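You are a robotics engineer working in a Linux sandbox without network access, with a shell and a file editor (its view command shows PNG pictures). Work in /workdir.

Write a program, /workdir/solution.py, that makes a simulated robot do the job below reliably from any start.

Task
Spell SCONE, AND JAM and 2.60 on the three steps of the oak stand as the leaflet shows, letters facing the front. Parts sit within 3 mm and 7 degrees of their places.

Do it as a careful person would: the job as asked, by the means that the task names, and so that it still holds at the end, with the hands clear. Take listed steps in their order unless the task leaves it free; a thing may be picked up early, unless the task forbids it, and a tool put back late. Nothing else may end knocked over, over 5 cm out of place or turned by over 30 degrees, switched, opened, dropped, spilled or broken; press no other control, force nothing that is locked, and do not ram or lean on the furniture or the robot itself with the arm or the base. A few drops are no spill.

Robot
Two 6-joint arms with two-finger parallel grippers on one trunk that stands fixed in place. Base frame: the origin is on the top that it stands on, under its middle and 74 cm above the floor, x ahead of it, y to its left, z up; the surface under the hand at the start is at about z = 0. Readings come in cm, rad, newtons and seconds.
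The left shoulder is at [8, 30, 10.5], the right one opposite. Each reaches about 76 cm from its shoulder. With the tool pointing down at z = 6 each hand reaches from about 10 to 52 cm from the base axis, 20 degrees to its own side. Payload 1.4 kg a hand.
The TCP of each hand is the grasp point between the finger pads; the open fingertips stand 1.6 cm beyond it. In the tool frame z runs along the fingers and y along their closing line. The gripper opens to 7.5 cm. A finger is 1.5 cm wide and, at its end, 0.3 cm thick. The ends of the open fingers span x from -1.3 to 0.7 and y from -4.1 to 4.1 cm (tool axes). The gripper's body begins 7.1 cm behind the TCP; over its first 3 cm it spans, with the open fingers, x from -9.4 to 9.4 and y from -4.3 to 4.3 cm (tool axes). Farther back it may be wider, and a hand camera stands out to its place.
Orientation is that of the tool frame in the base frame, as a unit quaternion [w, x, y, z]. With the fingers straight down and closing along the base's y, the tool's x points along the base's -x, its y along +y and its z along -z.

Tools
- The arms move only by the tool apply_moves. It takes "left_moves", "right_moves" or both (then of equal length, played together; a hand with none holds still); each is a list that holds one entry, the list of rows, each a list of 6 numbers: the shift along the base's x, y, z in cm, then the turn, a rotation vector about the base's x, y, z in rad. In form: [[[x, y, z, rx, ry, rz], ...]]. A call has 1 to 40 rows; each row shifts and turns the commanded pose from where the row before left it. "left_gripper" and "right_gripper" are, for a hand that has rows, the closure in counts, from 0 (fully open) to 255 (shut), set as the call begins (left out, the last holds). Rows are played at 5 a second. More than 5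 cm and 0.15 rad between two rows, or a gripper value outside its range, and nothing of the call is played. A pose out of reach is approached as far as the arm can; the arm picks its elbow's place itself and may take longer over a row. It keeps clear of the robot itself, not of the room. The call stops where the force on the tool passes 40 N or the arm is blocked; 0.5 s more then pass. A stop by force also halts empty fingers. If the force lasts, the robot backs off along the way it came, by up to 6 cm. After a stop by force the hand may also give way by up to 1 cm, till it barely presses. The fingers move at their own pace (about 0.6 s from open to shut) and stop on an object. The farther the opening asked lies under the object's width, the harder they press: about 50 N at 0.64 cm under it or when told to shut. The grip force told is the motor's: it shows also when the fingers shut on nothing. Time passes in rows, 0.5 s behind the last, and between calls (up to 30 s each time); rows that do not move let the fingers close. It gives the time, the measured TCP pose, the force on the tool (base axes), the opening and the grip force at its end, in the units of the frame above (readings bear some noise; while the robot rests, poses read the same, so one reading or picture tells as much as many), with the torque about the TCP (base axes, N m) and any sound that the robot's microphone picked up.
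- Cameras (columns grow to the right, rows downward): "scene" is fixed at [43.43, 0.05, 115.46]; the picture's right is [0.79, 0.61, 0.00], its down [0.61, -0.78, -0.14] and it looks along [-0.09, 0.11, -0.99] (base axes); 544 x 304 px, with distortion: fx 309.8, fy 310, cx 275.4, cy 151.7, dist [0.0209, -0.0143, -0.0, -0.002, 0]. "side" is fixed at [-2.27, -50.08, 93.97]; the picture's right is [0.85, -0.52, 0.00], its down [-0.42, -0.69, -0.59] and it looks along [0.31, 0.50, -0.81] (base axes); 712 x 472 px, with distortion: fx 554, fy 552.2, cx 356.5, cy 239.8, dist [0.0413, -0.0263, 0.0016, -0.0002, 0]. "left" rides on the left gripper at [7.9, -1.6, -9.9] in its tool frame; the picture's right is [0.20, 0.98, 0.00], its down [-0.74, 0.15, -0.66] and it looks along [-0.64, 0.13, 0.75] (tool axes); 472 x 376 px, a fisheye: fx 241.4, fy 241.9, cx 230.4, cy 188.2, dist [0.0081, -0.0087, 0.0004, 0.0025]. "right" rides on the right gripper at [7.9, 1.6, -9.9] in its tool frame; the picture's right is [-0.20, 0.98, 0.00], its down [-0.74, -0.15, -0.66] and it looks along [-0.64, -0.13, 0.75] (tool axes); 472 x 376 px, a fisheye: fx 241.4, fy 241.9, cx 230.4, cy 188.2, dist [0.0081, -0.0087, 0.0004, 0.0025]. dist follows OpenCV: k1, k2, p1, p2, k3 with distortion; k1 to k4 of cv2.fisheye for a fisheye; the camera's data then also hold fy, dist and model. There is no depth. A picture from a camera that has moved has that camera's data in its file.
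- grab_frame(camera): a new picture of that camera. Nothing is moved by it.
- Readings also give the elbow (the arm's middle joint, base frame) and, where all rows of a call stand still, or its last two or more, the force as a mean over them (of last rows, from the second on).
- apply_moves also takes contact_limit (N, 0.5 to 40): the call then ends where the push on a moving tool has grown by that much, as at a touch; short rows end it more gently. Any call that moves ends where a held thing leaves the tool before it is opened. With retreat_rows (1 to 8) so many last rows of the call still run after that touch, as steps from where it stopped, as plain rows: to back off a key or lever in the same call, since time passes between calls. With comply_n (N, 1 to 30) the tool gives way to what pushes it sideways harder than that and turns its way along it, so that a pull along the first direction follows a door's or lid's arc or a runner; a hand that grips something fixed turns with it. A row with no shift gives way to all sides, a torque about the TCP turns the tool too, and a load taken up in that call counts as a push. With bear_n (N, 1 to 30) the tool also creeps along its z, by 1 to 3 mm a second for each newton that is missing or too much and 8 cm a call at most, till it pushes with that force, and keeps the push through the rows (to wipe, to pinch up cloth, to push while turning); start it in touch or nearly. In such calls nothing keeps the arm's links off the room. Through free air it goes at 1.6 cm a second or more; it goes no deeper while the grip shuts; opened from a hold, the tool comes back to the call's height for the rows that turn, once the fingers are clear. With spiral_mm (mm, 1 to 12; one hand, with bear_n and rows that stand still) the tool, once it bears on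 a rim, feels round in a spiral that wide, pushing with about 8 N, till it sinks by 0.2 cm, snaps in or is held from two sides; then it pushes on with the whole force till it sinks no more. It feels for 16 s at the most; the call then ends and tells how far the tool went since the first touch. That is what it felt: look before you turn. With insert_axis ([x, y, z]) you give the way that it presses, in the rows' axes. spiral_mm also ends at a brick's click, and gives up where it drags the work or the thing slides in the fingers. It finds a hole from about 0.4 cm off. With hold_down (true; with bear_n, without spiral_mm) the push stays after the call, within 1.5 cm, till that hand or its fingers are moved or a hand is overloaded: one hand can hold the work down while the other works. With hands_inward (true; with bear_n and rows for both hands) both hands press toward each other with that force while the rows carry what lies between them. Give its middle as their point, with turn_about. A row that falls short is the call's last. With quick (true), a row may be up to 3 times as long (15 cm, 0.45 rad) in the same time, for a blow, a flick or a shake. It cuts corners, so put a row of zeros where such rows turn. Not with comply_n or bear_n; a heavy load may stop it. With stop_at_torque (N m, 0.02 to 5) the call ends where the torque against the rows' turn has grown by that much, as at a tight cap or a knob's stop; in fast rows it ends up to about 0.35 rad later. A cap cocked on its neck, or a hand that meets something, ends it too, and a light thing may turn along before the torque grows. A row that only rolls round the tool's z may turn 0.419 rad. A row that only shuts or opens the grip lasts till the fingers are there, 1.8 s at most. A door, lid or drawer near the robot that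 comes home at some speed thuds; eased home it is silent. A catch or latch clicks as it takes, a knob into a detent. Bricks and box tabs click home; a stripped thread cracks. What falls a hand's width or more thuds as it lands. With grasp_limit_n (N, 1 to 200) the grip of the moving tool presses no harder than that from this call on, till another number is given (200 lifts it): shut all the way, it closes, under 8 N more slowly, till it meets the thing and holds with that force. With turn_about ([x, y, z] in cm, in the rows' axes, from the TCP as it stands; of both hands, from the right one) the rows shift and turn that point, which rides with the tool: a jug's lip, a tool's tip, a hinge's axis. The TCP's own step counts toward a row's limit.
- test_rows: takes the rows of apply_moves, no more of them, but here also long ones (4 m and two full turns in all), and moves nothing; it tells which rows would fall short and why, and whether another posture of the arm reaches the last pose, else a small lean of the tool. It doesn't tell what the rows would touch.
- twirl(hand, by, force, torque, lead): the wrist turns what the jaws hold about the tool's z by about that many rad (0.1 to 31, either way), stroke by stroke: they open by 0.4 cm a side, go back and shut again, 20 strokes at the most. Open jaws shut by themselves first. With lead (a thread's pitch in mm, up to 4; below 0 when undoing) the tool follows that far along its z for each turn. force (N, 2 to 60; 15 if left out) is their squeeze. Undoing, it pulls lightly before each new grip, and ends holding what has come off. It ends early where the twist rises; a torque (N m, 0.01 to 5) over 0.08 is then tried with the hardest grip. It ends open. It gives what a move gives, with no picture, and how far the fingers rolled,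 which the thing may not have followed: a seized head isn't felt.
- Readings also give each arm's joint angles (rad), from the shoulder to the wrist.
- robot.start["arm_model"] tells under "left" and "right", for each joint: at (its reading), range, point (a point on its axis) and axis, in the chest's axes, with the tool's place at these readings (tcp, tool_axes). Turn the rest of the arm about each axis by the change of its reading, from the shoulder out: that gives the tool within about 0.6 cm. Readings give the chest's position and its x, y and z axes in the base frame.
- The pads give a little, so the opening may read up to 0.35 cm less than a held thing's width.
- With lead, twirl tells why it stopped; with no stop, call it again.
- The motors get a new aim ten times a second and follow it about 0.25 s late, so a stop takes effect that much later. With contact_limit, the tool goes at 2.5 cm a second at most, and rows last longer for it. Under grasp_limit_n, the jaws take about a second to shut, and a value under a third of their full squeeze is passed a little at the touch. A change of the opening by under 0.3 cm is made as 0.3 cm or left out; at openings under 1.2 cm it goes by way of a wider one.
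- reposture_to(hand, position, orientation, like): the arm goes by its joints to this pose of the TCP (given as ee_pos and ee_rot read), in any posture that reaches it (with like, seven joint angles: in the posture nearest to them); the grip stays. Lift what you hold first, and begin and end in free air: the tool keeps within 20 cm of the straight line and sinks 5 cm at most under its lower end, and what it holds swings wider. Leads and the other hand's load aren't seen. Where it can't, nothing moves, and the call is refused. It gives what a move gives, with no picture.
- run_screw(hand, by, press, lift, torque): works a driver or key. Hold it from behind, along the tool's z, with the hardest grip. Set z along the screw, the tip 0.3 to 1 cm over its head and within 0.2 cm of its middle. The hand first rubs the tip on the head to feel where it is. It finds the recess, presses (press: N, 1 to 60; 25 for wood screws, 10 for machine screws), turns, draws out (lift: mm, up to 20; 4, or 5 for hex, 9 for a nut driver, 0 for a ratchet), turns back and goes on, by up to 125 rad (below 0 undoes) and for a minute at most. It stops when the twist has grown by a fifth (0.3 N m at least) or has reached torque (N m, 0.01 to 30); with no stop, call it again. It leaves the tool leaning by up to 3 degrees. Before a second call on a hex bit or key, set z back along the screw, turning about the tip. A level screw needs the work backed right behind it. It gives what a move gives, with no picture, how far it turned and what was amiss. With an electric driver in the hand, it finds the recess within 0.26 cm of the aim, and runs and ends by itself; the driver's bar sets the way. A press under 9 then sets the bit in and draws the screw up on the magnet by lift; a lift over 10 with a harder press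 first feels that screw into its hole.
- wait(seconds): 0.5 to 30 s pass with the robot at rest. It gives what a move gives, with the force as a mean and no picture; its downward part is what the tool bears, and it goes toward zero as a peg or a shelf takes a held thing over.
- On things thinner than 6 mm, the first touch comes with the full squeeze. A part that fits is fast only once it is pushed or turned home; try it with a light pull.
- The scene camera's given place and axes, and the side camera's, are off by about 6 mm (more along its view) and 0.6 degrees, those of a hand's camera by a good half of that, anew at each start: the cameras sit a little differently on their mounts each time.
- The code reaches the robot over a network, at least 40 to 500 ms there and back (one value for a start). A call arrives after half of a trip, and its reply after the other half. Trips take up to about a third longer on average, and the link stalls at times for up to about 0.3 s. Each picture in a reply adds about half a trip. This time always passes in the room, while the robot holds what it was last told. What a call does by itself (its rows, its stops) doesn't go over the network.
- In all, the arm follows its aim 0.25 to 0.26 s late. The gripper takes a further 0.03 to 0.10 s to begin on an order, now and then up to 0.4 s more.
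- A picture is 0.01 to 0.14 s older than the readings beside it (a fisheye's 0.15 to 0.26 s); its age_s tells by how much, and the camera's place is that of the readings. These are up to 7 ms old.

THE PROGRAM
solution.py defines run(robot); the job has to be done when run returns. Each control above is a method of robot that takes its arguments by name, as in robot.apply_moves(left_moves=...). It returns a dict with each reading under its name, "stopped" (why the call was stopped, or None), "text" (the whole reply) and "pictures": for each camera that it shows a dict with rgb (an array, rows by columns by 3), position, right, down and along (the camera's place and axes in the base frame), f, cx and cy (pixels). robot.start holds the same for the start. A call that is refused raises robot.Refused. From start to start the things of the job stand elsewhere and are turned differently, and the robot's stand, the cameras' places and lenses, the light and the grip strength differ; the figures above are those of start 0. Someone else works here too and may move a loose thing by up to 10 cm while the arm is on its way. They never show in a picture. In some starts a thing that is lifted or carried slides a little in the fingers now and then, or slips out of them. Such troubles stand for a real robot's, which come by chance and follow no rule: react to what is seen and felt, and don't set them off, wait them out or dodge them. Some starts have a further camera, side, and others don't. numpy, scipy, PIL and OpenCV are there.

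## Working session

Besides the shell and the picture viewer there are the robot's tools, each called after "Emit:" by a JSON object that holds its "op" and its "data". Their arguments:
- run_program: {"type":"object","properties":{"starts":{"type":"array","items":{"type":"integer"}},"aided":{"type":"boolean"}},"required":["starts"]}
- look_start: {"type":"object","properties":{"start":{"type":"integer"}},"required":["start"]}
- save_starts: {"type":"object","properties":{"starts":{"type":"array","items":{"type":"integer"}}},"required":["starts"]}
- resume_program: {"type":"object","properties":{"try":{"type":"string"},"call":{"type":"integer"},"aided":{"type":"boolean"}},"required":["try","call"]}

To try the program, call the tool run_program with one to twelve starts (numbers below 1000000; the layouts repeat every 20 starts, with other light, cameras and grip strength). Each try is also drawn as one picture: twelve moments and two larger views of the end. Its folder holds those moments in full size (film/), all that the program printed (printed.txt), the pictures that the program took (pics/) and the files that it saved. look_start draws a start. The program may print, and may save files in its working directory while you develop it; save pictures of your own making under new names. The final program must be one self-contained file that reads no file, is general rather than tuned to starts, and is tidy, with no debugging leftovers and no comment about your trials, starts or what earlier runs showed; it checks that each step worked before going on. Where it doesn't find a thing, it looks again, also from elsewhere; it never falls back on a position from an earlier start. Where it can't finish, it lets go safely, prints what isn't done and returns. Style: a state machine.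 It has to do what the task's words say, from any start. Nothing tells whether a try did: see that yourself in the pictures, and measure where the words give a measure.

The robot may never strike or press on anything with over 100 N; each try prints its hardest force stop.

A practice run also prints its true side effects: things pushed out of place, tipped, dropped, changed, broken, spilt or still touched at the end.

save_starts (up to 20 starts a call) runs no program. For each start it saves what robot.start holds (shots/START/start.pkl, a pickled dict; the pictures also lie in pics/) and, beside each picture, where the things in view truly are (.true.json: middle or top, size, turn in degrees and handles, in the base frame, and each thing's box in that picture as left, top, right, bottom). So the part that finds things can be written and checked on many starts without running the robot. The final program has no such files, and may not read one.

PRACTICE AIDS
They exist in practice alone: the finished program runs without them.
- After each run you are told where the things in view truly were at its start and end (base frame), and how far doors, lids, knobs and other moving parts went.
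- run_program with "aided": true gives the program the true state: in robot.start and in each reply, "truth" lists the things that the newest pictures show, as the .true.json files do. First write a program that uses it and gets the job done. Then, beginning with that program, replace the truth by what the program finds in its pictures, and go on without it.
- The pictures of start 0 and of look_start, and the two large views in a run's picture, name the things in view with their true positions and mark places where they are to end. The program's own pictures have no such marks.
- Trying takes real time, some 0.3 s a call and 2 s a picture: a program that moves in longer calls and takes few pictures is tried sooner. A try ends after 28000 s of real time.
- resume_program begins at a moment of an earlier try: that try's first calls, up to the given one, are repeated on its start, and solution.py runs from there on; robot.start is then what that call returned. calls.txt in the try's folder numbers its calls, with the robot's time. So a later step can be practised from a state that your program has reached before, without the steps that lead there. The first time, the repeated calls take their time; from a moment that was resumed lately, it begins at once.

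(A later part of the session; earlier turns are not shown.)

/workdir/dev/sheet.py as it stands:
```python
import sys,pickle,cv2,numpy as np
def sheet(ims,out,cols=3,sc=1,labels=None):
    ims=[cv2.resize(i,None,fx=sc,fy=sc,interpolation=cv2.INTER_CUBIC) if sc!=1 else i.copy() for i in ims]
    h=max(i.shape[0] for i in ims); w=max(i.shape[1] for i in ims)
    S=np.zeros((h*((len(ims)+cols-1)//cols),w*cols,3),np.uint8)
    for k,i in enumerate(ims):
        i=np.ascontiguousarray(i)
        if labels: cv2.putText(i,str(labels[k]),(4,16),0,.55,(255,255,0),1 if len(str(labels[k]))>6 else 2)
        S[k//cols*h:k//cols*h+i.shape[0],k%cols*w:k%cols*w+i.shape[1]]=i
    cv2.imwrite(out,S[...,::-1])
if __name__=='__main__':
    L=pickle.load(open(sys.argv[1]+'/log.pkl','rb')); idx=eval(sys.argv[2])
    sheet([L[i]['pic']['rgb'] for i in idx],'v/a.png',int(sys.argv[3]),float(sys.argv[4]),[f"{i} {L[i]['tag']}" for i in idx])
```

```bash
cd /workdir; cat src/e_plan.py
```

```text
# ------------------------------------------------------------------------------------- planning

# A grip is the tool's pose in the frame of the tile that it holds.

def slot_grips():
    """The grips by the faces of a standing tile's head, and what speaks against each."""
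    grips, costs = [], []
    for flip, tilt, depth in itertools.product((0, np.pi), range(-20, 46, 5), (1.0, 1.7)):
        grips.append(shift(z=TILE_HEIGHT - depth) @ turn("z", flip) @ turn("y", -tilt * DEGREE)
                     @ DOWN @ shift(*-PAD))
        costs.append((tilt - 5) ** 2 / 900 + 0.4 * (depth < 1.5))
    return np.array(grips), np.array(costs)


def loose_grips():
    """Grips from all round by a tile's faces, long edges or ends, and what speaks against each."""
    families = [(np.eye(4), itertools.product((-0.6, 0.6), [0], (-1.6, 0, 1.6))),
                (turn("z", np.pi / 2), [(0, 0, z) for z in (-1.8, 0, 1.8)]),
                (turn("x", np.pi / 2), [(x, 0, 0) for x in (-0.9, 0, 0.9)])]
    tips = np.array([(FINGER_FRONT, 0, FINGER[0, 0]), (FINGER[0, 1], 0, FINGER[0, 0])]) - PAD
    grips, costs = [], []
    for closing, anchors in families:
        for anchor, flip, angle in itertools.product(anchors, (0, np.pi), range(0, 360, 10)):
            pads = closing @ turn("y", angle * DEGREE) @ turn("z", flip)
            through = np.copysign(1, pads[1, 2]) * (abs(pads[1, 1]) < 0.5)
            spare = TILE_THICKNESS / 2 - 0.15 - (through * apply(pads, tips)[:, 1]).max()
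            grips.append(TILE_MIDDLE @ shift(*anchor) @ shift(y=through * spare) @ pads @ shift(*-PAD))
            costs.append(0.3 * np.linalg.norm(anchor))
    return np.array(grips), np.array(costs)


def upright(pose):
    return pose[2, 2] > 0.9


def width_in(grips):
    return np.abs(grips[..., :3, 1]) @ TILE_SIZE


def by_faces(grips):
    return width_in(grips) < 2 * TILE_THICKNESS


SLOT_GRIPS = slot_grips()
ALL_GRIPS = tuple(map(np.concatenate, zip(SLOT_GRIPS, loose_grips())))
TAKING_GAP, LEAVING_GAP = 2.3, 1.35
LOOSE_PLAY = 1.0                            # how much wider than a loose tile the fingers open
HOVER, FREE = 0.4, 0.8                      # heights of a tile's foot over a slot's mouth
PATH_MARGIN = 1.8
CLEAR_VIEW = np.array([-0.3, 0.0, 1.0])     # the way a hand's camera looks past the fingertips

# A slot leaves a tile some play, the more the less deep it is in: leaning keeps the fingers off
# the stand's back board.
TAKING_LEANS = np.array([0, 2.5, -2.5]) * DEGREE
LEAVING_LEANS = np.array([0, 2.5, -2.5, 5, -5]) * DEGREE


# Loose tiles are put down at these spots on the bare table, in front of the board or beside it.
SPOTS = [Spot(resting(turn("z", yaw) @ side, x, y, 0.0) @ inverse(TILE_MIDDLE))
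         for x, y in ((-47.5, -6), (-15, -20), (15, -20), (47.5, -6))
         for yaw in np.arange(12) * np.pi / 6 for side in RESTING]
WOBBLES = shift(*PAD) @ turn("y", np.radians([-1.5, 1.5])) @ shift(*-PAD)


def let_go_height(lean):
    return -0.8 if abs(lean) > 3 * DEGREE else -1.05


def lifted(tools, height):
    """The tool (or tools) moved as nearly upward as the plane between its fingers allows."""
    tools = np.array(tools)
    tools[..., :3, 3] += height * unit(UP - tools[..., 2:3, 1] * tools[..., :3, 1])
    return tools


def off_tile(tile, grip):
    """The tool's pose with its open fingers just above the tile that it is to take or has left."""
    tool = tile @ grip
    heights = (apply(tile, TILE_POINTS) - apply(tool, PAD)) @ (lifted(tool, 1) - tool)[:3, 3]
    return lifted(tool, heights.max() + 0.9)


def tipped(side, tool, pivot, angle):
    """The tool tipped about a point, its fingers away from the arm's foot: this spares the wrist."""
    axis = unit(np.cross(apply(tool, -WRIST_TO_TCP) - arm_foot(side), (0, 0, 1)))
    return shift(*pivot) @ twist([*angle * axis, 0, 0, 0]) @ shift(*-pivot) @ tool


def cramp(room):
    """What it costs to work with a joint so near its stop."""
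    return np.where(room < 0.04, np.inf, (np.maximum(0.16 - room, 0) / 0.1) ** 2)


class Space:
    """The room that one arm has. Postures are joint angles as its motors read them."""

    def __init__(self, world, side, gap=0.0, held=None, without=None, other_arm=None):
        self.world, self.side, self.error, self.gap = world, side, world.joint_error(side), gap
        load = np.zeros((0, 3)) if held is None else apply(held, TILE_POINTS)
        self.skin = np.vstack([hand_points(side, 0.0), load])
        self.opening = np.vstack([hand_points(side, 1.0), load]) - self.skin
        self.solids = world.solids(without) + world.hazards
        if other_arm is not None:
            self.solids.append(Boxes(arm_boxes(-side, other_arm)))

    def posture(self, tool):
        return backward(self.side, tool) - self.error

    def tool(self, posture):
        return forward(self.side, posture + self.error)[0]

    def clearance(self, postures, gaps=None, horizon=4.0):
        """For each posture, the least distance of arm, hand and load from anything else."""
        tool, chain = forward(self.side, postures + self.error)
        shoulder, elbow, wrist, last, motor = chain
        stretches = [(0.6 * shoulder + 0.4 * elbow, elbow, 6), (elbow, wrist, 8), (wrist, last, 3),
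                     (motor, motor, 1), (last, apply(tool, [(-4.4, 0, -12)])[:, 0], 3)]
        links = np.concatenate([np.linspace(*stretch, axis=1) for stretch in stretches], 1)
        radii = np.where(np.arange(links.shape[1]) < 6, 5.0, 3.4)
        skin = self.skin + np.multiply.outer(self.gap if gaps is None else gaps, self.opening)
        return np.minimum(distance_to(self.solids, apply(tool, skin), horizon).min(1),
                          (distance_to(self.solids, links, horizon + 5.0) - radii).min(1))

    def judge(self, tools, gaps=None, horizon=4.0):
        """Joint room and clearance at a table of tool poses."""
        shape = tools.shape[:-2]
        postures = self.posture(tools.reshape(-1, 4, 4))
        gaps = np.broadcast_to(self.gap if gaps is None else gaps, shape).ravel()
        room, clearance = joint_room(postures), np.full(len(postures), -9.0)
        if (room > 0).any():
            clearance[room > 0] = self.clearance(postures[room > 0], gaps[room > 0], horizon)
        return room.reshape(shape), clearance.reshape(shape)

    def docking(self, stop, grips, taking):
        """What it costs to work at a slot with each grip (inf: can't be done), and the best lean."""
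        leans, gap, least = (TAKING_LEANS, TAKING_GAP, 0.3) if taking else (LEAVING_LEANS, LEAVING_GAP, 0)
        tiles = np.array([[self.world.over(stop, height, lean)
                           for height in (let_go_height(lean), FREE)] for lean in leans])
        room, clearance = (v.min(2) for v in self.judge(tiles @ grips[:, None, None], gap, 1.0))
        cost = cramp(room) + 2 * np.abs(leans) + 3 * np.maximum(least + 0.7 - clearance, 0) ** 2
        cost[clearance < least] = np.inf
        return cost.min(1), leans[cost.argmin(1)]

    def costs(self, stop, grips, taking):
        """What it costs to take or leave a tile at a stop with each grip."""
        costs, tools = np.full(len(grips), np.inf), self.world.seat(*stop) @ grips
        fit = tools[:, 2, 2] < -0.55
        if isinstance(stop.place, Slot):
            fit &= by_faces(grips) & (apply(grips, [PAD])[:, 0, 2] > 3.2)
            if fit.any():
                costs[fit] = self.docking(stop, grips[fit], taking)[0]
            return costs
        fit &= by_faces(grips) | taking | (not upright(stop.place.pose))
        fit &= joint_room(self.posture(tools)) > 0.04
        if fit.any():
            tools = tools[fit, None]
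            room, clearance = self.judge(np.hstack([tools @ WOBBLES, lifted(tools, 0.7), lifted(tools, 2.5)]),
                                         width_in(grips[fit, None]) + LOOSE_PLAY, 1.0)
            cost = cramp(room.min(1)) + 1 + tools[:, 0, 2, 2] + 5 * np.mean((0.8 - clearance).clip(0) ** 2, 1)
            costs[fit] = np.where(clearance.min(1) < 0.08, np.inf, cost)
        return costs

    def standoff(self, tool, across):
        """A pose a little above this one with more room; `across` is the slot's frame."""
        options = list(itertools.product((0, -1.5, 1.5), (0, -1.8, 1.8), (2.2, 1.0), (0, 0.1, 0.2)))
        tools = np.array([shift(*across[:3, :3] @ way) @ tipped(self.side, tool, tool[:3, 3], tilt)
                          for *way, tilt in options])
        room, clearance = self.judge(tools)
        effort = np.abs(options) @ (0.1, 0.1, 0, 2)
        merit = np.minimum(clearance, PATH_MARGIN + 0.3) + 25 * np.minimum(room, 0.08) - effort
        return tools[merit.argmax()]

    def viewpoint(self, mount, targets, distance, earlier, facing, posture):
        """The merit and the pose of the tool that best shows its camera the targets.

        It looks against the direction `facing`, and from another side than the earlier eyes.
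        """
        middle, count = targets.mean(0), 700
        swing = np.arctan2(*(middle - arm_foot(self.side))[1::-1])
        tools = (turn("z", swing) @ turn("y", RANDOM.uniform(-1.1, 0.2, count))
                 @ turn("x", RANDOM.uniform(-0.8, 0.8, count))
                 @ turn("z", RANDOM.uniform(-1.9, 1.9, count)) @ DOWN)
        rays = unit(tools[:, :3, :3] @ CLEAR_VIEW)
        eyes = middle - rays * distance * RANDOM.uniform(0.9, 1.3, (count, 1))
        tools[:, :3, 3] = eyes - (tools @ mount)[:, :3, 3]
        room, clearance = self.judge(tools)
        free = (room > 0.08) & (clearance > 2.5) & (tools[:, 2, 3] > middle[2] + 6.5)
        if not free.any():
            return -np.inf, None
        tools, eyes, rays, solids = tools[free], eyes[free], rays[free], self.world.solids()
        seen = [(in_sight(targets, eye, solids) & (unit(targets - eye) @ ray > 0.8)).mean()
                for eye, ray in zip(eyes, rays)]
        novelty = np.min([np.full(len(rays), 0.7), *(
            np.linalg.norm(rays - unit(middle - eye), axis=1) for eye in earlier)], 0)
        merit = (1.5 * np.array(seen) + novelty - rays @ facing
                 - span(self.posture(tools), posture) / 200)
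        return merit.max(), tools[merit.argmax()]

    def path(self, start, goal):
        """Postures that lead from start to goal, as low as can be found; None if there are none."""
        ends = np.array([start, goal])
        at_ends, ceiling = self.clearance(ends) - 0.25, self.tool(ends)[:, 2, 3].max() + 2.5
        widening = 0.2      # how fast the room has to grow on leaving a tight end

        def blocked(steps):
            needed = (at_ends + widening * span(steps[:, None], ends)).min(1).clip(max=PATH_MARGIN)
            return (self.clearance(steps) < needed) | (self.tool(steps)[:, 2, 3] > ceiling)

        def grow(tree, target):
            branch = min(tree, key=lambda nodes: span(nodes[-1], target))
            steps = filled([branch[-1], target])
            bad = blocked(steps)
            tree.append(branch + [steps[max(bad.argmax() - 2, 0)] if bad.any() else target])
            return tree[-1]

        trees, target = ([[start]], [[goal]]), start
        for attempt in range(900):
            one, other = trees[::-1] if attempt % 2 else trees
            first = grow(one, target)
            second = grow(other, first[-1])
            if second[-1] is first[-1]:
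                nodes = first + second[-2::-1]
                steps = filled(nodes[::-1] if attempt % 2 else nodes)
                note("   path", attempt)  # dbg
                return straightened(steps, blocked) if attempt else steps
            if attempt > 150:
                ceiling, widening = min(ceiling + 0.1, 40.0), widening * 0.996
            target = self.stray(start, goal, ceiling)
        return None

    def stray(self, start, goal, ceiling):
        """A random posture near the way between two others."""
        share, reach = RANDOM.uniform(-0.2, 1.2, 2).clip(0, 1), RANDOM.uniform(0.2, 1)
        between = start + np.repeat(share, (5, 1)) * (goal - start)
        tool = self.tool(between + 0.25 * reach * RANDOM.normal(size=6))
        tool[:2, 3] += 10 * reach * RANDOM.normal(size=2)
        tool[2, 3] = RANDOM.uniform(min(tool[2, 3], ceiling - 3), ceiling)
        return self.posture(tool).clip(JOINT_MIN + 0.06, JOINT_MAX - 0.06)

    def paced(self, steps):
        """One posture for each row along a path: the less room, the shorter the rows."""
        tools = self.tool(steps)
        sizes = np.array([row_size(step_between(a, b)) for a, b in itertools.pairwise(tools)])
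        speeds = np.clip(0.9 * self.clearance(steps[1:]), 0.8, 3.5)
        return spaced(steps, sizes / speeds)[1:]


def spaced(steps, lengths):
    """Postures along a path, about one unit of the given lengths apart."""
    marks = np.r_[0, np.cumsum(lengths + 1e-9)]
    ticks = np.linspace(0, marks[-1], 2 + int(marks[-1]))
    return np.stack([np.interp(ticks, marks, joint) for joint in np.transpose(steps)], 1)


def filled(nodes):
    nodes = np.array(nodes)
    return spaced(nodes, span(nodes[1:], nodes[:-1]) / 1.2)


def straightened(steps, blocked):
    """Shorten a path by straightening some of the joints' courses over random stretches."""
    for _ in range(90):
        i, j = sorted(RANDOM.integers(-2, len(steps) + 2, size=2).clip(0, len(steps) - 1))
        straight = np.linspace(steps[i], steps[j], j - i + 1)
        trial = np.where(RANDOM.random(6) < RANDOM.uniform(0.3, 1.3), straight, steps[i:j + 1])
        if span(trial, steps[i:j + 1]).max() > 0.3 and not blocked(trial).any():
            steps = filled([*steps[:i], *trial, *steps[j + 1:]])
    return steps


Transfer = namedtuple("Transfer", "cost side grip source target")


class Router:
    """Finds the arms, grips and stopovers by which a tile gets to its goal."""

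    STOPOVER_COST = 5.0

    def __init__(self, world, goal, source, barred):
        self.goal, self.source, self.barred = Stop(goal, False), source, barred
        vacated = source.place if source else None
        self.spaces = [Space(world, side, without=vacated) for side in SIDES]
        free = [slot for slot in itertools.chain(RACK_SLOTS, *STEP_SLOTS)
                if (slot not in world.tiles or slot == vacated) and GOALS.get(slot) != GOALS[goal]]
        self.slots = [Stop(slot, turned) for slot in free for turned in (False, True)]
        middles = np.array([(world.seat(spot) @ TILE_MIDDLE)[:3, 3] + (0, 0, 4) for spot in SPOTS])
        self.spots = [Stop(spot, False) for spot, room
                      in zip(SPOTS, distance_to(self.spaces[0].solids, middles[None])[0]) if room > 4.2]

    def costs(self, stops, grips, taking):
        """A table of stops by arms by grips; where a step has failed, it costs more."""
        return np.array([[space.costs(stop, grips, taking) + 4.0 * self.barred.count((space.side, stop))
                          for space in self.spaces] for stop in stops])

    def onward(self, stopovers, grips, grip_costs):
        """What it costs to get the tile from the goal itself and from each stopover to the goal."""
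        stops = [self.goal, *stopovers]
        take, leave = (self.costs(stops, grips, taking) for taking in (True, False))
        take[[isinstance(stop.place, Slot) for stop in stops], :, len(SLOT_GRIPS[0]):] = np.inf
        onward = np.r_[0, np.full(len(stopovers), np.inf)]
        for _ in range(4):
            best = (leave + onward[:, None, None]).min(0)
            onward[1:] = (take + best + grip_costs).min((1, 2))[1:] + self.STOPOVER_COST
        return onward

    def transfer(self, grips, costs, allowed, stopovers):
        """The best transfer to an allowed place, given what each arm's grips have cost.

        It may lead to no stopover (0), to a spare slot (1) or to a spot as well (2).
        """
        usable = np.isfinite(costs).any(0)
        grips, costs = grips[usable], costs[:, usable]
        targets = [self.goal, *[[], self.slots, self.slots + self.spots][stopovers]]
        wanted = np.array([stop != self.source and allowed(stop.place) for stop in targets])
        if not (usable.any() and wanted.any()):
            return Transfer(np.inf, None, None, self.source, None)
        onward = self.onward(targets[1:], *(ALL_GRIPS if stopovers > 1 else SLOT_GRIPS))
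        onward[~wanted] = np.inf
        total = costs + self.costs(targets, grips, False) + onward[:, None, None]
        target, arm, grip = np.unravel_index(total.argmin(), total.shape)
        return Transfer(total.min(), SIDES[arm], grips[grip], self.source, targets[target])

    def from_source(self, stopovers):
        """The best transfer of the tile; after failures, chance brings other grips into play."""
        place = self.source.place
        grips, grip_costs = ALL_GRIPS if isinstance(place, Spot) else SLOT_GRIPS
        costs = (self.costs([self.source], grips, True)[0] + grip_costs
                 + 0.5 * len(self.barred) * RANDOM.random(len(grips)))
        return self.transfer(grips, costs, lambda target: place.sure or not upright(target.pose),
                             stopovers)

    def from_hand(self, side, grip, allowed, stopovers):
        costs = np.where(np.equal(SIDES, side), 0, np.inf)[:, None]
        return self.transfer(grip[None], costs, allowed, stopovers)


def best_transfer(options):
    """The best of the transfers that `options` gives, with as few kinds of stopover as will do."""
    for stopovers, enough in enumerate((Router.STOPOVER_COST, 3 * Router.STOPOVER_COST, np.inf)):
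        best = min(options(stopovers), key=lambda transfer: transfer.cost)
        if best.cost < enough:
            return best
    return None
```

```bash
cd /workdir; cat src/f_arm.py
```

```text
# ------------------------------------------------------------------------------------------ arm

class Setback(Exception):
    """A step that didn't work out."""


class Unreachable(Setback):
    """A pose that the hand can't get to; it hasn't moved."""


class Astray(Setback):
    """The stand or the board isn't where it was."""


class Misfit(Setback):
    """A tile that won't go into its slot."""


TILE_HEAD = shift(z=TILE_HEIGHT - 1.0)
# How far a tile may be from where it is expected: as a rule, and if something has happened to it.
IN_HAND = spread(0.004, 0.008, 0.005, 0.05, 0.03, 0.05), spread(0.005, 0.1, 0.005, 0.1, 0.03, 0.5)
IN_PLACE = spread(0.01, 0.005, 0.01, 0.07, 0.07, 0.04), spread(0.05, 0.06, 0.02, 0.25, 0.25, 0.8)
REST = np.zeros((2, 6))


def between_pads(pose):
    """A tile's pose in tool axes once the closing fingers have squared it up and centred it."""
    middle = pose @ TILE_MIDDLE
    across = middle[:3, np.abs(middle[1, :3]).argmax()]
    squared = twist([*np.cross(across * np.sign(across[1]), (0, 1, 0)), 0, 0, 0]) @ middle
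    squared[:3, 3] = middle[:3, 3] * (1, 0, 1)
    return squared @ inverse(TILE_MIDDLE)


class Arm:
    def __init__(self, robot, world, name):
        self.robot, self.world, self.name = robot, world, name
        self.side = 1 if name == "left" else -1
        self.other, self.parked = None, False
        self.held = None        # the pose of the tile in the hand, in tool axes
        self.read(robot.start)
        picture = Picture(robot.start["pictures"][name])
        self.given_mount = inverse(self.read_tool) @ picture.pose
        self.mount = self.given_mount
        self.calibrate_mount(picture)

    def read(self, reply):
        w, x, y, z = reply[f"{self.name}_ee_rot"]
        self.read_tool = shift(*reply[f"{self.name}_ee_pos"])
        self.read_tool[:3, :3] = Rotation.from_quat((x, y, z, w)).as_matrix()
        self.gap = reply[f"{self.name}_finger_gap"]
        self.force = np.array(reply[f"{self.name}_force"], float)

    def calibrate_mount(self, picture):
        """Find how the camera sits on the hand from the fingers' outline."""
        picture.pose = self.given_mount
        fit = picture.match(finger_wire(self.gap), np.eye(4),
                            spread(0.004, 0.004, 0.004, 0.3, 0.25, 0.3), tries=20)
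        note(f"{self.name} mount {fit.share:.2f}", fit.twist)  # dbg
        if fit.share > GOOD_SHARE:
            self.mount = inverse(twist(fit.twist)) @ self.given_mount

    @property
    def joints(self):
        return backward(self.side, self.read_tool)

    @property
    def tool(self):
        """Where the tool truly is."""
        return forward(self.side, self.joints + self.world.joint_error(self.side))[0]

    def space(self, gap=None, loaded=True, without=None):
        return Space(self.world, self.side, self.gap if gap is None else gap,
                     self.held if loaded else None, without, self.other.joints)

    def play(self, rows, gap=None):
        """Play rows and come to rest; the reason why they were cut short, if any."""
        options = {}
        if gap is not None:
            options[f"{self.name}_gripper"] = int(np.interp(gap, (0, 0.83, 1.6, 3.7, FULL_GAP),
                                                            (255, 224, 200, 128, 0)))
        self.parked = False
        self.last_rows = np.reshape(rows, (-1, 6))
        rows = np.vstack([self.last_rows, REST])
        for part in np.array_split(rows, -(-len(rows) // 40)):
            reply = self.robot.apply_moves(**{f"{self.name}_moves": [part.tolist()]}, **options)
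            self.read(reply)
            note(f"  > {len(part)} rows t={reply['clock']} gap={self.gap} F={self.force} {options or ''} {reply['stopped'] or ''}", self.tool[:3, 3])  # dbg
            if reply["stopped"]:
                return reply["stopped"]
        return None

    def retrace(self):
        """Take back the last move, and with it the strain of whatever it pressed on."""
        self.play(-self.last_rows[::-1])

    def rows_through(self, postures):
        tools = [self.read_tool, *forward(self.side, postures)[0]]
        return np.array([step_between(a, b) for a, b in itertools.pairwise(tools)])

    def eased(self, tool):
        """The posture for a pose; at the end of its reach the hand tips a little about its load."""
        pivot = apply(tool, PAD) if self.held is None else (tool @ self.held)[:3, 3]
        tools = np.array([tipped(self.side, tool, pivot, tilt) for tilt in np.arange(0, 0.13, 0.005)])
        postures = backward(self.side, tools) - self.world.joint_error(self.side)
        fine = joint_room(postures) > 0.012
        if not fine.any():
            raise Unreachable("a pose is out of reach")
        if fine.argmax(): note("   eased", fine.argmax() * 0.005)  # dbg
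        return postures[fine.argmax()]

    def glide(self, *tools, pace=0.7):
        """Go straight from one pose to the next."""
        nodes = [self.joints, *map(self.eased, tools)]
        steps = []
        for a, b in itertools.pairwise(nodes):
            size = row_size(step_between(*forward(self.side, [a, b])[0]))
            steps += list(np.linspace(a, b, 2 + int(size / pace))[1:])
        stopped = self.play(self.rows_through(steps))
        if stopped:
            raise Setback(f"the hand was stopped: {stopped}")

    def travel(self, tool, gap=None):
        """Go to a pose by a path that keeps clear of everything."""
        space = self.space(max(self.gap, gap or 0))
        nodes = space.path(self.joints, self.eased(tool))
        if nodes is None:
            raise Unreachable("there is no free path")
        stopped = self.play(self.rows_through(space.paced(nodes)), gap)
        if stopped:
            raise Setback(f"the hand was stopped on its way: {stopped}")

    def in_the_way(self):
        """What rides along and hides things from the hand's camera."""
        solids = [Boxes(hand_boxes(self.gap), self.tool, 0.12)]
        if self.held is not None:
            solids.append(Boxes(TILE_BOX, self.tool @ self.held, 0.15))
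        return solids

    def camera(self, state):
        error = self.world.joint_error(self.side, state)
        return forward(self.side, self.joints + error)[0] @ self.mount

    def snap(self):
        reply = self.robot.grab_frame(camera=self.name)
        picture = Picture(reply["pictures"][self.name])
        picture.truth = reply.get("truth")  # dbg
        self.read_tool = picture.pose @ inverse(self.given_mount)
        self.world.note_motion(self.side, self.joints)
        picture.pose = self.camera(self.world.state)
        return picture

    def register(self, picture, name):
        return self.world.register(picture, self.camera, name, self.in_the_way()) >= GOOD_SHARE

    def look(self, name):
        """Take a picture and learn from it how the hand lies to the stand or the board."""
        for _ in range(2):
            picture = self.snap()
            found = self.register(picture, name)
            keep(name, picture, self)  # dbg
            if found:
                return picture
            self.play([])
        raise Astray(f"the {name} isn't where it was")

    def glance(self, names=tuple(SOLIDS)):
        """Take a picture and learn from whatever it shows of the stand and the board."""
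        picture = self.snap()
        picture.placed = any([self.register(picture, name) for name in names])
        keep("glance", picture, self, other=self.other.joints)  # dbg
        return picture

    def view(self):
        """Look for loose tiles from here; None if neither the board nor the stand is made out."""
        picture = self.glance()
        in_the_way = self.in_the_way() + [Boxes(arm_boxes(-self.side, self.other.joints))]
        return View(picture, self.world, in_the_way) if picture.placed else None

    def match_tile(self, picture, pose, doubts, place=None):
        """Two fits of a tile that is expected at a pose: one right there, one farther afield."""
        solids = [Boxes(TILE_BOX, pose, -0.14), *self.world.solids(place), self.in_the_way()[0]]
        wire = picture.visible(moved(FINE_TILE_WIRE, pose), solids)
        near = picture.match(wire, pose @ TILE_HEAD, doubts[0], 2, reach=3)
        far = picture.match(wire, pose @ TILE_HEAD, doubts[1], 24, reach=5)
        note(f"   tile n={near.count} near={near.support:.0f} far={far.support:.0f}", far.twist)  # dbg
        return near, far

    def notice_slide(self, picture):
        """Tell whether the tile has slid between the fingers, and note how it sits now."""
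        near, far = self.match_tile(picture, self.tool @ self.held, IN_HAND)
        slid = far.support > 1.15 * near.support + 1 and far.share > 0.3
        if slid:
            note("   SLID")  # dbg
            self.held = between_pads(self.held @ TILE_HEAD @ twist(far.twist) @ inverse(TILE_HEAD))
        return slid

    @property
    def gripping(self):
        return self.held is not None and abs(self.gap - width_in(inverse(self.held))) < 0.35

    def grip(self, grip):
        """Shut the fingers on a tile; tell whether they have it."""
        self.play(REST[:1], gap=0)
        self.held = inverse(grip)
        if not self.gripping:
            self.play(REST[:1], gap=max(width_in(grip), self.gap) + LOOSE_PLAY)
            self.held = None
        return self.gripping

    def let_go(self, play):
        """Open the fingers by so much and draw them off the tile."""
        tile, grip, self.held = self.tool @ self.held, inverse(self.held), None
        self.play(REST, gap=width_in(grip) + play)
        return off_tile(tile, grip)

    def rise(self, height):
        """Go straight up, as far as the arm's reach lets it."""
        for share in (1, 0.6, 0.3):
            with contextlib.suppress(Setback):
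                return self.glide(lifted(self.tool, share * height))

    def park(self):
        if self.parked:
            return
        swing = self.side * 60 * DEGREE
        self.travel(planar(*arm_foot(self.side)[:2], swing, 22.0) @ shift(x=26.0)
                    @ turn("y", -20 * DEGREE) @ DOWN)
        self.parked = True
```

```bash
cd /workdir; cat src/g_job.py
```

```text
# ------------------------------------------------------------------------------------------ job

# Where a hand looks at its half of the board from: out from the middle, back, height, turn, tilt.
VIEWPOINTS = [(22, -9, 21, -35, 15), (25, -6, 22, -10, 22), (28, -11, 20, 0, 15),
              (33, -6, 20, 15, 20), (29, -3, 22, 0, 25), (20, -4, 23, -25, 30)]
TRIAL_OFFSETS = [(0, 0), (0, 0), (0, 0.15), (0, -0.15), (0.2, 0), (-0.2, 0), (0.2, 0.15),
                 (-0.2, -0.15), (0.4, 0), (-0.4, 0), (0.2, -0.15), (-0.2, 0.15)]
AROUND = np.array([(0, 0, 0), (1, 0, 0), (-1, 0, 0), (0, 1, 0), (0, -1, 0)]) + 0.5 * UP
PATIENCE = 14       # transfers, searches and setbacks for one goal before the others go first
MOST_SETBACKS = 60


class Job:
    """The state machine: each state is a method that returns the next one.

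    locate > survey > choose > take > carry > insert > release > choose ... > inspect > finish.
    A tile that goes astray takes the way of search > choose > gather > set_down > search ...,
    and any step that fails leads to regroup.
    """

    def __init__(self, robot):
        self.robot, self.world = robot, World()
        left, right = Arm(robot, self.world, "left"), Arm(robot, self.world, "right")
        left.other, right.other = right, left
        self.arms, self.arm = {1: left, -1: right}, left
        self.goal = self.transfer = None
        self.lean = 0.0
        self.clue = None        # where a tile that has gone astray was last
        self.setbacks, self.barred = [], []
        self.efforts, self.patience = Counter(), PATIENCE

    @property
    def glyph(self):
        return GOALS[self.goal]

    def run(self):
        state = self.locate
        while state:
            note("STATE", state.__name__)  # dbg
            try:
                state = state()
            except (Setback, self.robot.Refused) as setback:
                print(f"Setback in {state.__name__}: {setback}")
                note("setback:", setback)  # dbg
                self.setbacks.append(setback)
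                self.efforts[self.goal] += 1
                hopeless = len(self.setbacks) > MOST_SETBACKS or self.efforts[None] > 2
                state = self.finish if hopeless else self.regroup if self.goal else self.locate

    # Finding things

    def locate(self):
        """Find the stand and the board from afar; if need be, get the arms out of the picture."""
        if not self.find_furniture():
            for arm in self.arms.values():
                arm.rise(max(22 - arm.tool[2, 3], 1))
                arm.park()
            if not self.find_furniture():
                raise Astray("the stand and the board can't be found")
        return self.survey if self.goal is None else self.reorient

    def find_furniture(self):
        world = self.world
        for camera in ("scene", "side"):
            if camera not in self.robot.start["pictures"]:
                continue
            picture = Picture(self.robot.grab_frame(camera=camera)["pictures"][camera])
            stand, stand_share = locate(picture, "stand")
            board, board_share = locate(picture, "board", [Boxes(STAND_BOXES, stand)])
            note("coarse", camera, stand_share, board_share)  # dbg
            if min(stand_share, board_share) < 0.36:
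                continue
            for name, pose, distance, angle in (("board", board, 1.2, 0.012),
                                                ("stand", inverse(board) @ stand, 0.3, 0.008)):
                known = planar(*world.state[world.PLACE[name]])
                if not world.located or row_size(step_between(known, shift(z=-pose[2, 3]) @ pose)) > 2.5 * distance:
                    note("   put", name)  # dbg
                    world.put(name, pose, distance, angle)
            world.located = True
            return True
        return False

    def survey(self):
        """Read the tiles in the racks with the hands' cameras."""
        world, readings = self.world, {slot: [] for slot in RACK_SLOTS}
        world.tiles = {slot: Tile(None, False) for slot in RACK_SLOTS}
        for arm in self.arms.values():
            mine = [slot for slot in RACK_SLOTS if slot.x * arm.side < 0]
            looks = 0
            for out, back, height, swing, tilt in VIEWPOINTS:
                place = planar(-arm.side * out, back, (90 + arm.side * swing) * DEGREE, height)
                with contextlib.suppress(Setback):
                    arm.travel(world.frame("board") @ place @ turn("y", -tilt * DEGREE) @ DOWN,
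                               TAKING_GAP)
                    picture = arm.look("board")
                    looks += 1
                    for slot in mine:
                        scores = glyph_scores(picture, world.seat(slot),
                                              world.solids(slot) + arm.in_the_way())
                        if scores is not None and scores.max() > 0.85:
                            readings[slot].append(scores)
                    arm.register(picture, "stand")
                if looks > 1 and all(readings[slot] for slot in mine):
                    break
            arm.park()
            if not any(readings[slot] for slot in mine):
                raise Astray(f"the {arm.name} hand can't make out its racks")
        slots = [slot for slot in RACK_SLOTS if readings[slot]]
        scores = np.array([np.mean(readings[slot], 0) for slot in slots])
        scores = scores[:, [GLYPHS.index(glyph) for glyph in TILE_SET]]
        for row, column in zip(*linear_sum_assignment(scores, maximize=True)):
            world.tiles[slots[row]] = Tile(TILE_SET[column], False)
        note("read", "".join(tile.glyph or "?" for tile in world.tiles.values()), scores.max(1))  # dbg
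        return self.choose

    def view_of(self, targets, distance, earlier=(), facing=0.3 * UP):
        """Have the better placed hand look at the targets: a list of its view, or an empty one."""
        eyes, options = [view.picture.eye for view in earlier], []
        for arm in self.arms.values():
            if arm.other.held is None:
                space = Space(self.world, arm.side, TAKING_GAP, arm.held)
                merit, tool = space.viewpoint(arm.mount, targets, distance, eyes, facing, arm.joints)
                options.append((merit + 0.3 * (arm is self.arm), arm, tool))
        _, arm, tool = max(options, key=lambda option: option[0])
        if tool is None:
            return []
        arm.other.park()
        self.arm = arm
        try:
            arm.travel(tool, TAKING_GAP if arm.held is None else None)
        except Unreachable:
            return []
        view = arm.view()
        return [view] if view else []

    def reorient(self):
        """Look at the stand and the board from well above, before working close to them again."""
        views = []
        for _ in range(2):
            views += self.view_of(apply(self.world.frame("stand"), 8 * AROUND + 6 * UP), 25, views)
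        return self.choose if self.arm.held is None else self.reroute

    def mislay(self, place):
        """Give up the belief that a tile is at a place, but still keep clear of it."""
        self.clue = (self.world.seat(place) @ TILE_MIDDLE)[:3, 3]
        self.world.hazards.append(Boxes(TILE_BOX, self.world.seat(place), 0.2))
        self.world.tiles.pop(place, None)

    def search(self):
        """Look over the table for the tile that is wanted, first around where it was last."""
        world = self.world
        for place in [place for place, tile in world.tiles.items() if tile.glyph is None]:
            self.mislay(place)
        clue = world.frame("board")[:3, 3] if self.clue is None else self.clue
        unseen, examined, views = world.ground(), [], []
        for _ in range(16):
            near = np.linalg.norm(unseen[:, None, :2] - unseen[:, :2], axis=2) < 10
            focus = (near @ np.exp(-np.linalg.norm((unseen - clue)[:, :2], axis=1) / 6)).argmax()
            new = self.view_of(unseen[near[focus]], 25, views[-2:])
            unseen, views = unseen[~(new[0].sees(unseen) if new else near[focus])], views + new
            for blob in sorted(new[0].blobs() if new else [], key=lambda p: np.linalg.norm(p - clue)):
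                if all(np.linalg.norm(blob - place) > 3 for place in examined):
                    examined.append(blob)
                    if self.examine(blob) == self.glyph:
                        self.clue, world.hazards = None, []
                        return self.choose
            if not len(unseen):
                break
        self.clue, world.hazards = None, []
        self.efforts[self.goal] += PATIENCE // 2
        raise Setback(f"a tile {self.glyph} can't be found")

    def examine(self, place):
        """Look at a place from several sides and note the tile that is there; its glyph, if any."""
        world, views = self.world, []
        note("   examine", place)  # dbg
        world.hazards.append(Boxes([place - (2, 2, 3), place + (2, 2, 3.5)]))
        for _ in range(5):
            if len(views) < 3:
                views += self.view_of(place + AROUND, 18, views)
        middle, slot = find_tile(views, place, world) if len(views) > 1 else (None, None)
        if middle is None:
            return None
        glyph, pose = read_tile(views, middle, self.glyph)
        middle = inverse(world.frame("board")) @ middle
        for sign in (1, -1):
            normal = sign * (world.frame("board") @ middle)[:3, 1]
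            if glyph is None and -0.5 < normal[2] < 0.9:
                views += self.view_of(place + AROUND, 18, facing=1.5 * normal)
                glyph, pose = read_tile(views, world.frame("board") @ middle, self.glyph)
        if slot and glyph and upright(pose):
            world.tiles[slot] = Tile(glyph, bool(pose[:3, 1] @ world.seat(slot)[:3, 1] < 0))
        else:
            spot = Spot(inverse(world.frame("board")) @ pose, sure=glyph is not None)
            world.tiles[spot] = Tile(glyph or self.glyph, False)
        note("FOUND", glyph, slot, middle[:3, 3], pose[2, :3])  # dbg
        return glyph or self.glyph

    # Deciding

    def in_place(self, slot):
        return slot in GOALS and self.world.tiles.get(slot) == Tile(GOALS[slot], False)

    def choose(self):
        """Settle which tile goes next, and how."""
        world, goal = self.world, self.goal
        wanting = [slot for slot in GOALS if not self.in_place(slot)]
        if not (self.clue is not None and self.efforts[goal] < self.patience):
            goal = next((slot for slot in wanting if self.efforts[slot] < self.patience), None)
        if goal is None and wanting and self.patience == PATIENCE:
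            self.patience *= 2
            return self.choose
        if goal is None:
            return self.inspect
        if goal != self.goal:
            self.goal, self.barred = goal, []
        self.efforts[goal] += 1
        sources = [Stop(place, tile.turned) for place, tile in world.tiles.items()
                   if tile.glyph == self.glyph and not self.in_place(place)]
        if self.clue is not None or not sources:
            return self.search
        sources = [stop for stop in sources if isinstance(stop.place, Spot)] or sources
        routers = [Router(world, goal, source, self.barred) for source in sources]
        self.transfer = best_transfer(lambda stopovers: [r.from_source(stopovers) for r in routers])
        if self.transfer is None:
            self.efforts[goal] += PATIENCE // 2
            self.mislay(sources[0].place)
            raise Setback(f"no hand can get at the tile {self.glyph}")
        t = self.transfer  # dbg
        note(f"===== {self.glyph} cost {t.cost:.2f} side {t.side} width {width_in(t.grip):.1f} tilt {np.degrees(np.arccos(-(world.seat(*t.source) @ t.grip)[2, 2])):.0f}", *[(s.place.owner, s.place.pose[:3, 3], s.place.pose[2, :3], s.turned) for s in (t.source, t.target)])  # dbg
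        self.arms[-self.transfer.side].park()
        self.arm = self.arms[self.transfer.side]
        return self.gather if isinstance(self.transfer.source.place, Spot) else self.take

    def delivery(self):
        return self.set_down if isinstance(self.transfer.target.place, Spot) else self.carry

    def regroup(self):
        """Back off after a setback, and take stock of the hand and of the furniture."""
        arm, transfer = self.arm, self.transfer
        if arm.held is not None and not arm.gripping:
            self.clue, arm.held = (arm.tool @ arm.held @ TILE_MIDDLE)[:3, 3], None
        elif transfer:
            self.barred.append((arm.side, transfer.source if arm.held is None else transfer.target))
        if arm.space().clearance(arm.joints[None])[0] < 3 or self.clue is not None:
            arm.rise(3.5)
        if isinstance(self.setbacks[-1], Astray) and self.efforts[self.goal] < self.patience:
            return self.locate
        return self.choose if arm.held is None else self.reroute

    def reroute(self):
        """Find another place for the tile in the hand: a spot, if it has proved hard to place."""
        arm, source = self.arm, self.transfer.source
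        hard = isinstance(self.setbacks[-1], Misfit) or self.efforts[self.goal] >= self.patience

        def allowed(place):
            return (isinstance(place, Spot) or not hard) and (source.place.sure or not upright(place.pose))

        router = Router(self.world, self.goal, None, self.barred)
        transfer = best_transfer(
            lambda stopovers: [router.from_hand(arm.side, inverse(arm.held), allowed, stopovers)])
        if transfer is None or self.efforts[self.goal] > self.patience + 3:
            self.put_aside()
            return self.choose
        self.transfer = transfer._replace(source=source)
        return self.delivery()

    # Handling a tile

    def take(self):
        """Take the tile out of its slot by its faces."""
        arm, world, grip, source = self.arm, self.world, self.transfer.grip, self.transfer.source
        lean = arm.space(without=source.place).docking(source, grip[None], True)[1][0]
        depth = SLOT_DEPTH[source.place.owner]
        above = off_tile(world.over(source, -depth, lean), grip)
        arm.travel(arm.space(TAKING_GAP).standoff(above, world.seat(*source)), TAKING_GAP)
        self.expect_tile(arm.look(source.place.owner))
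        tile = world.over(source, -depth, lean)
        arm.glide(off_tile(tile, grip), tile @ grip)
        note("   off", untwist(inverse(tile @ grip) @ arm.tool))  # dbg
        return self.lift(depth + FREE)

    def gather(self):
        """Pick up a loose tile."""
        arm, world, grip, source = self.arm, self.world, self.transfer.grip, self.transfer.source
        gap = width_in(grip) + LOOSE_PLAY
        arm.travel(arm.space(gap).standoff(off_tile(world.seat(*source), grip), np.eye(4)), gap)
        self.expect_tile(arm.glance())
        arm.glide(off_tile(world.seat(*source), grip))
        arm.glance()
        tile = world.seat(*source)
        arm.glide(off_tile(tile, grip), lifted(tile @ grip, 0.5), pace=0.5)
        arm.glide(lifted(tile @ grip, -0.05), pace=0.25)
        note("   off", untwist(inverse(tile @ grip) @ arm.tool), arm.force)  # dbg
        return self.lift(2.0)

    def expect_tile(self, picture):
        source = self.transfer.source
        near, far = self.arm.match_tile(picture, self.world.seat(*source), IN_PLACE, source.place)
        if near.count > 40 and max(near.share, far.share / 2) < 0.15:
            self.mislay(source.place)
            raise Setback("the tile isn't where it was")

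    def lift(self, height):
        """Shut the fingers on the tile, see how it sits between them, and lift it clear."""
        arm, world, source = self.arm, self.world, self.transfer.source
        if not arm.grip(self.transfer.grip):
            self.mislay(source.place)
            raise Setback("the fingers missed the tile")
        del world.tiles[source.place]
        arm.glance([source.place.owner])
        arm.held = between_pads(inverse(arm.tool) @ world.seat(*source))
        note("   held", untwist(self.transfer.grip @ arm.held))  # dbg
        clear = shift(z=height) @ arm.tool
        arm.glide(clear, arm.space().standoff(clear, world.frame(source.place.owner)))
        return self.delivery()

    def hand_at(self, height, aside=(0, 0)):
        tile = self.world.over(self.transfer.target, height, self.lean) @ shift(*aside)
        return tile @ inverse(self.arm.held)

    def miss(self):
        """Where the held tile's foot is, seen from the mouth of the slot that it is to go into."""
        mouth = self.world.over(self.transfer.target, 0, self.lean)
        return (inverse(mouth) @ self.arm.tool @ self.arm.held)[:3, 3]

    def plan_docking(self):
        cost, lean = self.arm.space(loaded=False).docking(self.transfer.target,
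                                                          inverse(self.arm.held)[None], False)
        note("   lean", lean, cost)  # dbg
        self.lean = lean[0]
        return cost[0] < np.inf

    def watch(self):
        """Look at the slot and at the tile in the hand."""
        arm = self.arm
        if not arm.gripping:
            raise Setback("the tile has slipped out")
        if arm.notice_slide(arm.look(self.transfer.target.place.owner)) and not self.plan_docking():
            raise Setback("the tile has slid too far in the fingers")

    def carry(self):
        """Bring the tile close to its slot."""
        arm = self.arm
        self.plan_docking()
        arm.travel(arm.space().standoff(self.hand_at(FREE), self.world.seat(*self.transfer.target)))
        self.watch()
        return self.insert

    def insert(self):
        """Line the tile up over the slot by sight and ease it in; feel around if it won't go."""
        arm = self.arm
        arm.glide(self.hand_at(FREE), self.hand_at(HOVER))
        for aside in TRIAL_OFFSETS:
            self.watch()
            note("   MISS", self.miss(), aside)  # dbg
            if np.abs(self.miss()[:2] - aside).max() > 0.25:
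                arm.glide(self.hand_at(HOVER, aside))
                self.watch()
                note("   MISS", self.miss(), aside)  # dbg
            arm.glide(self.hand_at(HOVER - 0.1, aside), self.hand_at(-0.55, aside), pace=0.2)
            note("   DOWN", self.miss(), arm.force)  # dbg
            if self.miss()[2] < -0.33:
                return self.release
            arm.retrace()
        raise Misfit("the tile won't go into its slot")

    def release(self):
        """Let the tile sink home, draw the fingers off it and see that it stands in its slot."""
        arm, world, target = self.arm, self.world, self.transfer.target
        arm.glide(self.hand_at(let_go_height(self.lean), self.miss()[:2] / 2), pace=0.25)
        note("   SEAT", self.miss(), arm.force)  # dbg
        above = arm.let_go(LEAVING_GAP - TILE_THICKNESS)
        world.tiles[target.place] = Tile(self.glyph, target.turned)
        arm.glide(above, arm.space().standoff(above, world.seat(*target)))
        near, far = arm.match_tile(arm.look(target.place.owner), world.seat(*target), IN_PLACE,
                                   target.place)
        if near.share < 0.45 or far.support > 1.3 * near.support:
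            note("DOUBT")  # dbg
            self.mislay(target.place)
        return self.choose

    def set_down(self):
        """Put the tile down at a spot on the table."""
        arm, world, spot = self.arm, self.world, self.transfer.target.place

        def hand_at(height):
            return shift(z=height) @ world.seat(spot) @ inverse(arm.held)

        arm.travel(arm.space().standoff(hand_at(1.5), np.eye(4)))
        arm.glance()
        arm.glide(hand_at(1.5), hand_at(0.6))
        arm.glance()
        if not arm.gripping:
            raise Setback("the tile has slipped out")
        arm.glide(hand_at(-0.25), pace=0.2)
        note("   SET", untwist(inverse(hand_at(0)) @ arm.tool), arm.force)  # dbg
        above = arm.let_go(LOOSE_PLAY)
        self.mislay(spot)
        arm.glide(above, arm.space().standoff(above, np.eye(4)))
        return self.choose

    def put_aside(self):
        """Lower the tile onto whatever lies below the hand, and let go of it there."""
        arm = self.arm
        postures = [arm.space().posture(shift(z=-drop) @ arm.tool) for drop in np.arange(0, 25, 0.3)]
        free = (arm.space().clearance(np.array(postures)) > 0.2) & (joint_room(np.array(postures)) > 0)
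        with contextlib.suppress(Setback):
            arm.glide(arm.space().tool(postures[max(free.argmin() - 1, 0)]))
        self.clue = (arm.tool @ arm.held @ TILE_MIDDLE)[:3, 3]
        arm.let_go(LOOSE_PLAY)
        arm.rise(5.0)

    # Ending

    def inspect(self):
        """Read the lines on the stand from the front; see to a tile that doesn't stand right."""
        world, views = self.world, []
        misread = Counter({slot: 0 for slot in GOALS if self.in_place(slot)})
        for _ in range(10):
            faces = {slot: apply(world.seat(slot), FACE[::9, ::8].reshape(-1, 3) - (0, 0.1, 0))
                     for slot in misread}
            if not faces:
                break
            first = next(iter(faces.values()))
            targets = np.vstack([face for face in faces.values()
                                 if np.linalg.norm(face[0] - first[0]) < 12])
            for view in self.view_of(targets, 22, views[-2:], 0.6 * UP - world.frame("stand")[:3, 1]):
                views.append(view)
                for slot in faces:
                    scores = view.glyph_scores(world.seat(slot), slot)
                    note("   inspect", GOALS[slot], None if scores is None else round(scores[GLYPHS.index(GOALS[slot])], 2))  # dbg
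                    if scores is None:
                        continue
                    misread[slot] += 1
                    if scores[GLYPHS.index(GOALS[slot])] > 0.8:
                        del misread[slot]
                    elif misread[slot] > 1 and self.efforts[slot] < 4:
                        self.goal, self.barred = slot, []
                        self.efforts[slot] += 1
                        self.mislay(slot)
                        return self.choose
        return self.finish

    def finish(self):
        """Let go, get the hands clear and tell what isn't done."""
        if self.arm.gripping:
            with contextlib.suppress(Setback, self.robot.Refused):
                self.put_aside()
        for arm in (self.arm, self.arm.other):
            for _ in range(3):
                try:
                    arm.park()
                except (Setback, self.robot.Refused):
                    arm.rise(3.0)
        for slot, glyph in GOALS.items():
            if not self.in_place(slot):
                step = ("bottom", "middle", "top")[[slot in row for row in STEP_SLOTS].index(True)]
                print(f"Not done: the {glyph} of the {step} step isn't in its place.")
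        return None


def run(robot):
    guarded(lambda r: Job(r).run(), robot)  # dbg
    return  # dbg
    Job(robot).run()
```

```bash
cd /workdir; cat dev/dbg.py dev/lib.py dev/build.sh dev/x_drop2.py dev/v_loose.py; ls dev; df -h /workdir | tail -1; cat runs/014_start61/printed.txt | head -40
```

```text
# ---- development only
import pickle, time, traceback
np.set_printoptions(precision=3, suppress=True, linewidth=220)
LOG = []; QUIET = False; NOTES = None
def note(*a):
    if QUIET: return
    print(*a, file=NOTES)
    if NOTES and str(a[0]).startswith(("SETBACK", "DOUBT")): print(*a)
def keep(tag, picture, arm=None, **more):
    d = dict(tag=tag, pic=picture.lens, pose=picture.pose.copy(), truth=getattr(picture, 'truth', None), **more)
    if arm is not None:
        w = arm.world
        d.update(state=w.state.copy(), cov=w.covariance.copy(), side=arm.side, joints=arm.joints, tool=arm.tool, mount=arm.mount, gap=arm.gap,
                 held=None if arm.held is None else arm.held.copy(), tiles={tuple(k if isinstance(k, Slot) else untwist(k.pose)): tuple(v) for k, v in w.tiles.items()})
    LOG.append(d); note(f"  [pic {len(LOG)-1} {tag}]")
def guarded(body, robot):
    global NOTES
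    t = time.time(); NOTES = open('notes.txt', 'w')
    try: body(robot)
    except Exception: traceback.print_exc(file=__import__('sys').stdout)
    finally:
        NOTES.close(); pickle.dump(LOG, open('log.pkl', 'wb')); print('real', round(time.time() - t))
import sys,pickle,glob,time; sys.path.insert(0,'/workdir/dev')
exec(''.join(open(f).read() for f in sorted(glob.glob('/workdir/src/*.py'))+['/workdir/dev/dbg.py']))
from sheet import sheet
def load(r): return pickle.load(open(glob.glob(f'/workdir/runs/{r}/log.pkl')[0],'rb'))
def restore(d):
    p=Picture(d['pic']); p.pose=d['pose']; w=World(); w.located=True
    if 'state' in d:
        w.state=d['state'].copy(); w.covariance=d['cov'].copy(); w.tiles={(Slot(*k) if len(k)==4 else Spot(twist(k))):Tile(*v) for k,v in d['tiles'].items()}
    return p,w
def hand(d):
    o=[Boxes(hand_boxes(d['gap']),d['tool'],.12)]
    if d.get('held') is not None: o.append(Boxes(TILE_BOX,d['tool']@d['held'],.15))
    return o
def overlay(p,wires,sc=3,crop=None,gamma=.7):
    im=(255*(np.asarray(p.lens['rgb'])/255.)**gamma).astype(np.uint8); im=cv2.resize(im,None,fx=sc,fy=sc,interpolation=cv2.INTER_CUBIC)
    for w,c in zip(wires,[(255,0,0),(0,255,255),(0,255,0),(255,0,255)]):
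        for u,v in p.pixels(w[:,0]): cv2.circle(im,(int((u+.5)*sc*4-2),int((v+.5)*sc*4-2)),3,c,-1,cv2.LINE_AA,2)
    return im if crop is None else im[crop[1]*sc:crop[3]*sc,crop[0]*sc:crop[2]*sc]
#!/bin/bash
cd /workdir; cat src/*.py dev/dbg.py $1 > solution.py; python3 -c "import ast;ast.parse(open('solution.py').read())"


class DropJob(Job):
    dropped = ()

    def carry(self):
        arm = self.arm
        if self.goal not in self.dropped:
            self.dropped += (self.goal,)
            if RNG.random() < 0.35:
                self.plan_docking()
                space = arm.space(); steps = space.path(arm.joints, arm.eased(space.standoff(self.hand_at(FREE), self.world.seat(*self.transfer.target))))
                rows = arm.rows_through(space.paced(steps)); k = RNG.integers(1, len(rows) - 1)
                if not arm.play(rows[:k]): arm.play(rows[k:k + 2], gap=1.6)
                note("LOST (test)", self.glyph, arm.tool[:3, 3])
                raise Setback("test drop")
        return super().carry()


def run(robot):
    global RNG
    RNG = np.random.default_rng(int(abs(robot.start["left_ee_pos"][0]) * 1000 + robot.start["pictures"]["left"]["f"] * 100))
    guarded(lambda r: DropJob(r).run(), robot)
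import sys; sys.path.insert(0,'dev')
from t_loose import *
res={**pickle.load(open('/tmp/loose0.pkl','rb')),**pickle.load(open('/tmp/loose1.pkl','rb'))}
want=eval(sys.argv[1]); ims=[];lab=[]
for r,c,ds in cases():
    if (r,c) not in want: continue
    vs,w=views_of(ds,r); pose=res[r,c][0]
    for v in vs[-3:]:
        p=v.picture; u=p.pixels(pose[None,:3,3])[0].astype(int); x0,y0=max(u[0]-52,0),max(u[1]-52,0); crop=(x0,y0,x0+104,y0+104)
        wire=p.visible(moved(TILE_WIRE,pose@inverse(TILE_MIDDLE)),[Boxes(TILE_BOX,pose@inverse(TILE_MIDDLE))])
        a=overlay(p,[wire],3,crop); p.lens=dict(p.lens,rgb=np.repeat(((v.likeness+1)*127)[...,None],3,2).astype(np.uint8))
        for im in (a,overlay(p,[wire],3,crop,1)):
            o=np.zeros((312,312,3),np.uint8); o[:im.shape[0],:im.shape[1]]=im; ims.append(o); lab.append(f'{r}/{c}')
sheet(ims,'v/a.png',6,1,lab)
ba.py
base.py
build.sh
c1.py
c2.py
cls.py
dbg.py
e1.py
e2.py
e3.py
ed.py
ex.py
fake.py
feas.py
fit1.pkl
g1.py
g2.py
g3.py
g4.py
g5.py
kin.py
l1.py
l2.py
l3.py
l4.py
lib.py
mkfont.py
ov.py
sheet.py
show.py
t_coarse.py
t_col.py
t_col2.py
t_held.py
t_loose.py
t_mt.py
t_path.py
t_read.py
t_rescue.py
t_route.py
tba.py
truth.py
undef.py
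v_held.py
v_loose.py
vis0.py
x_drop.py
x_drop2.py
x_survey.py
zoom.py
/dev/vda        252G  5.0G   77G   7% /
Setback in carry: test drop
Setback in gather: the tile isn't where it was
Setback in search: a tile S can't be found
Setback in carry: test drop
Setback in gather: the tile isn't where it was
Setback in gather: the fingers missed the tile
Setback in gather: the fingers missed the tile
Setback in gather: the fingers missed the tile
Setback in search: a tile E can't be found
Setback in carry: test drop
Setback in gather: the fingers missed the tile
Setback in gather: the fingers missed the tile
Setback in gather: the fingers missed the tile
Setback in gather: the fingers missed the tile
Setback in gather: the fingers missed the tile
Setback in gather: the fingers missed the tile
Setback in gather: the fingers missed the tile
Setback in choose: no hand can get at the tile D
Setback in search: a tile J can't be found
Setback in carry: test drop
Setback in gather: the fingers missed the tile
Setback in gather: the fingers missed the tile
Setback in gather: the fingers missed the tile
Setback in search: a tile M can't be found
Setback in carry: test drop
Setback in set_down: the hand was stopped: stopped in row 5 (right hand): the held thing left the tool; the commanded pose is now the measured one
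Setback in gather: the tile isn't where it was
Setback in gather: the fingers missed the tile
Setback in gather: the tile isn't where it was
Setback in gather: the tile isn't where it was
Setback in gather: the tile isn't where it was
Setback in gather: the tile isn't where it was
Setback in gather: the fingers missed the tile
Setback in gather: the fingers missed the tile
Setback in gather: the fingers missed the tile
Setback in choose: no hand can get at the tile S
Setback in search: a tile N can't be found
Setback in gather: the fingers missed the tile
Setback in gather: the fingers missed the tile
Setback in gather: the fingers missed the tile
```

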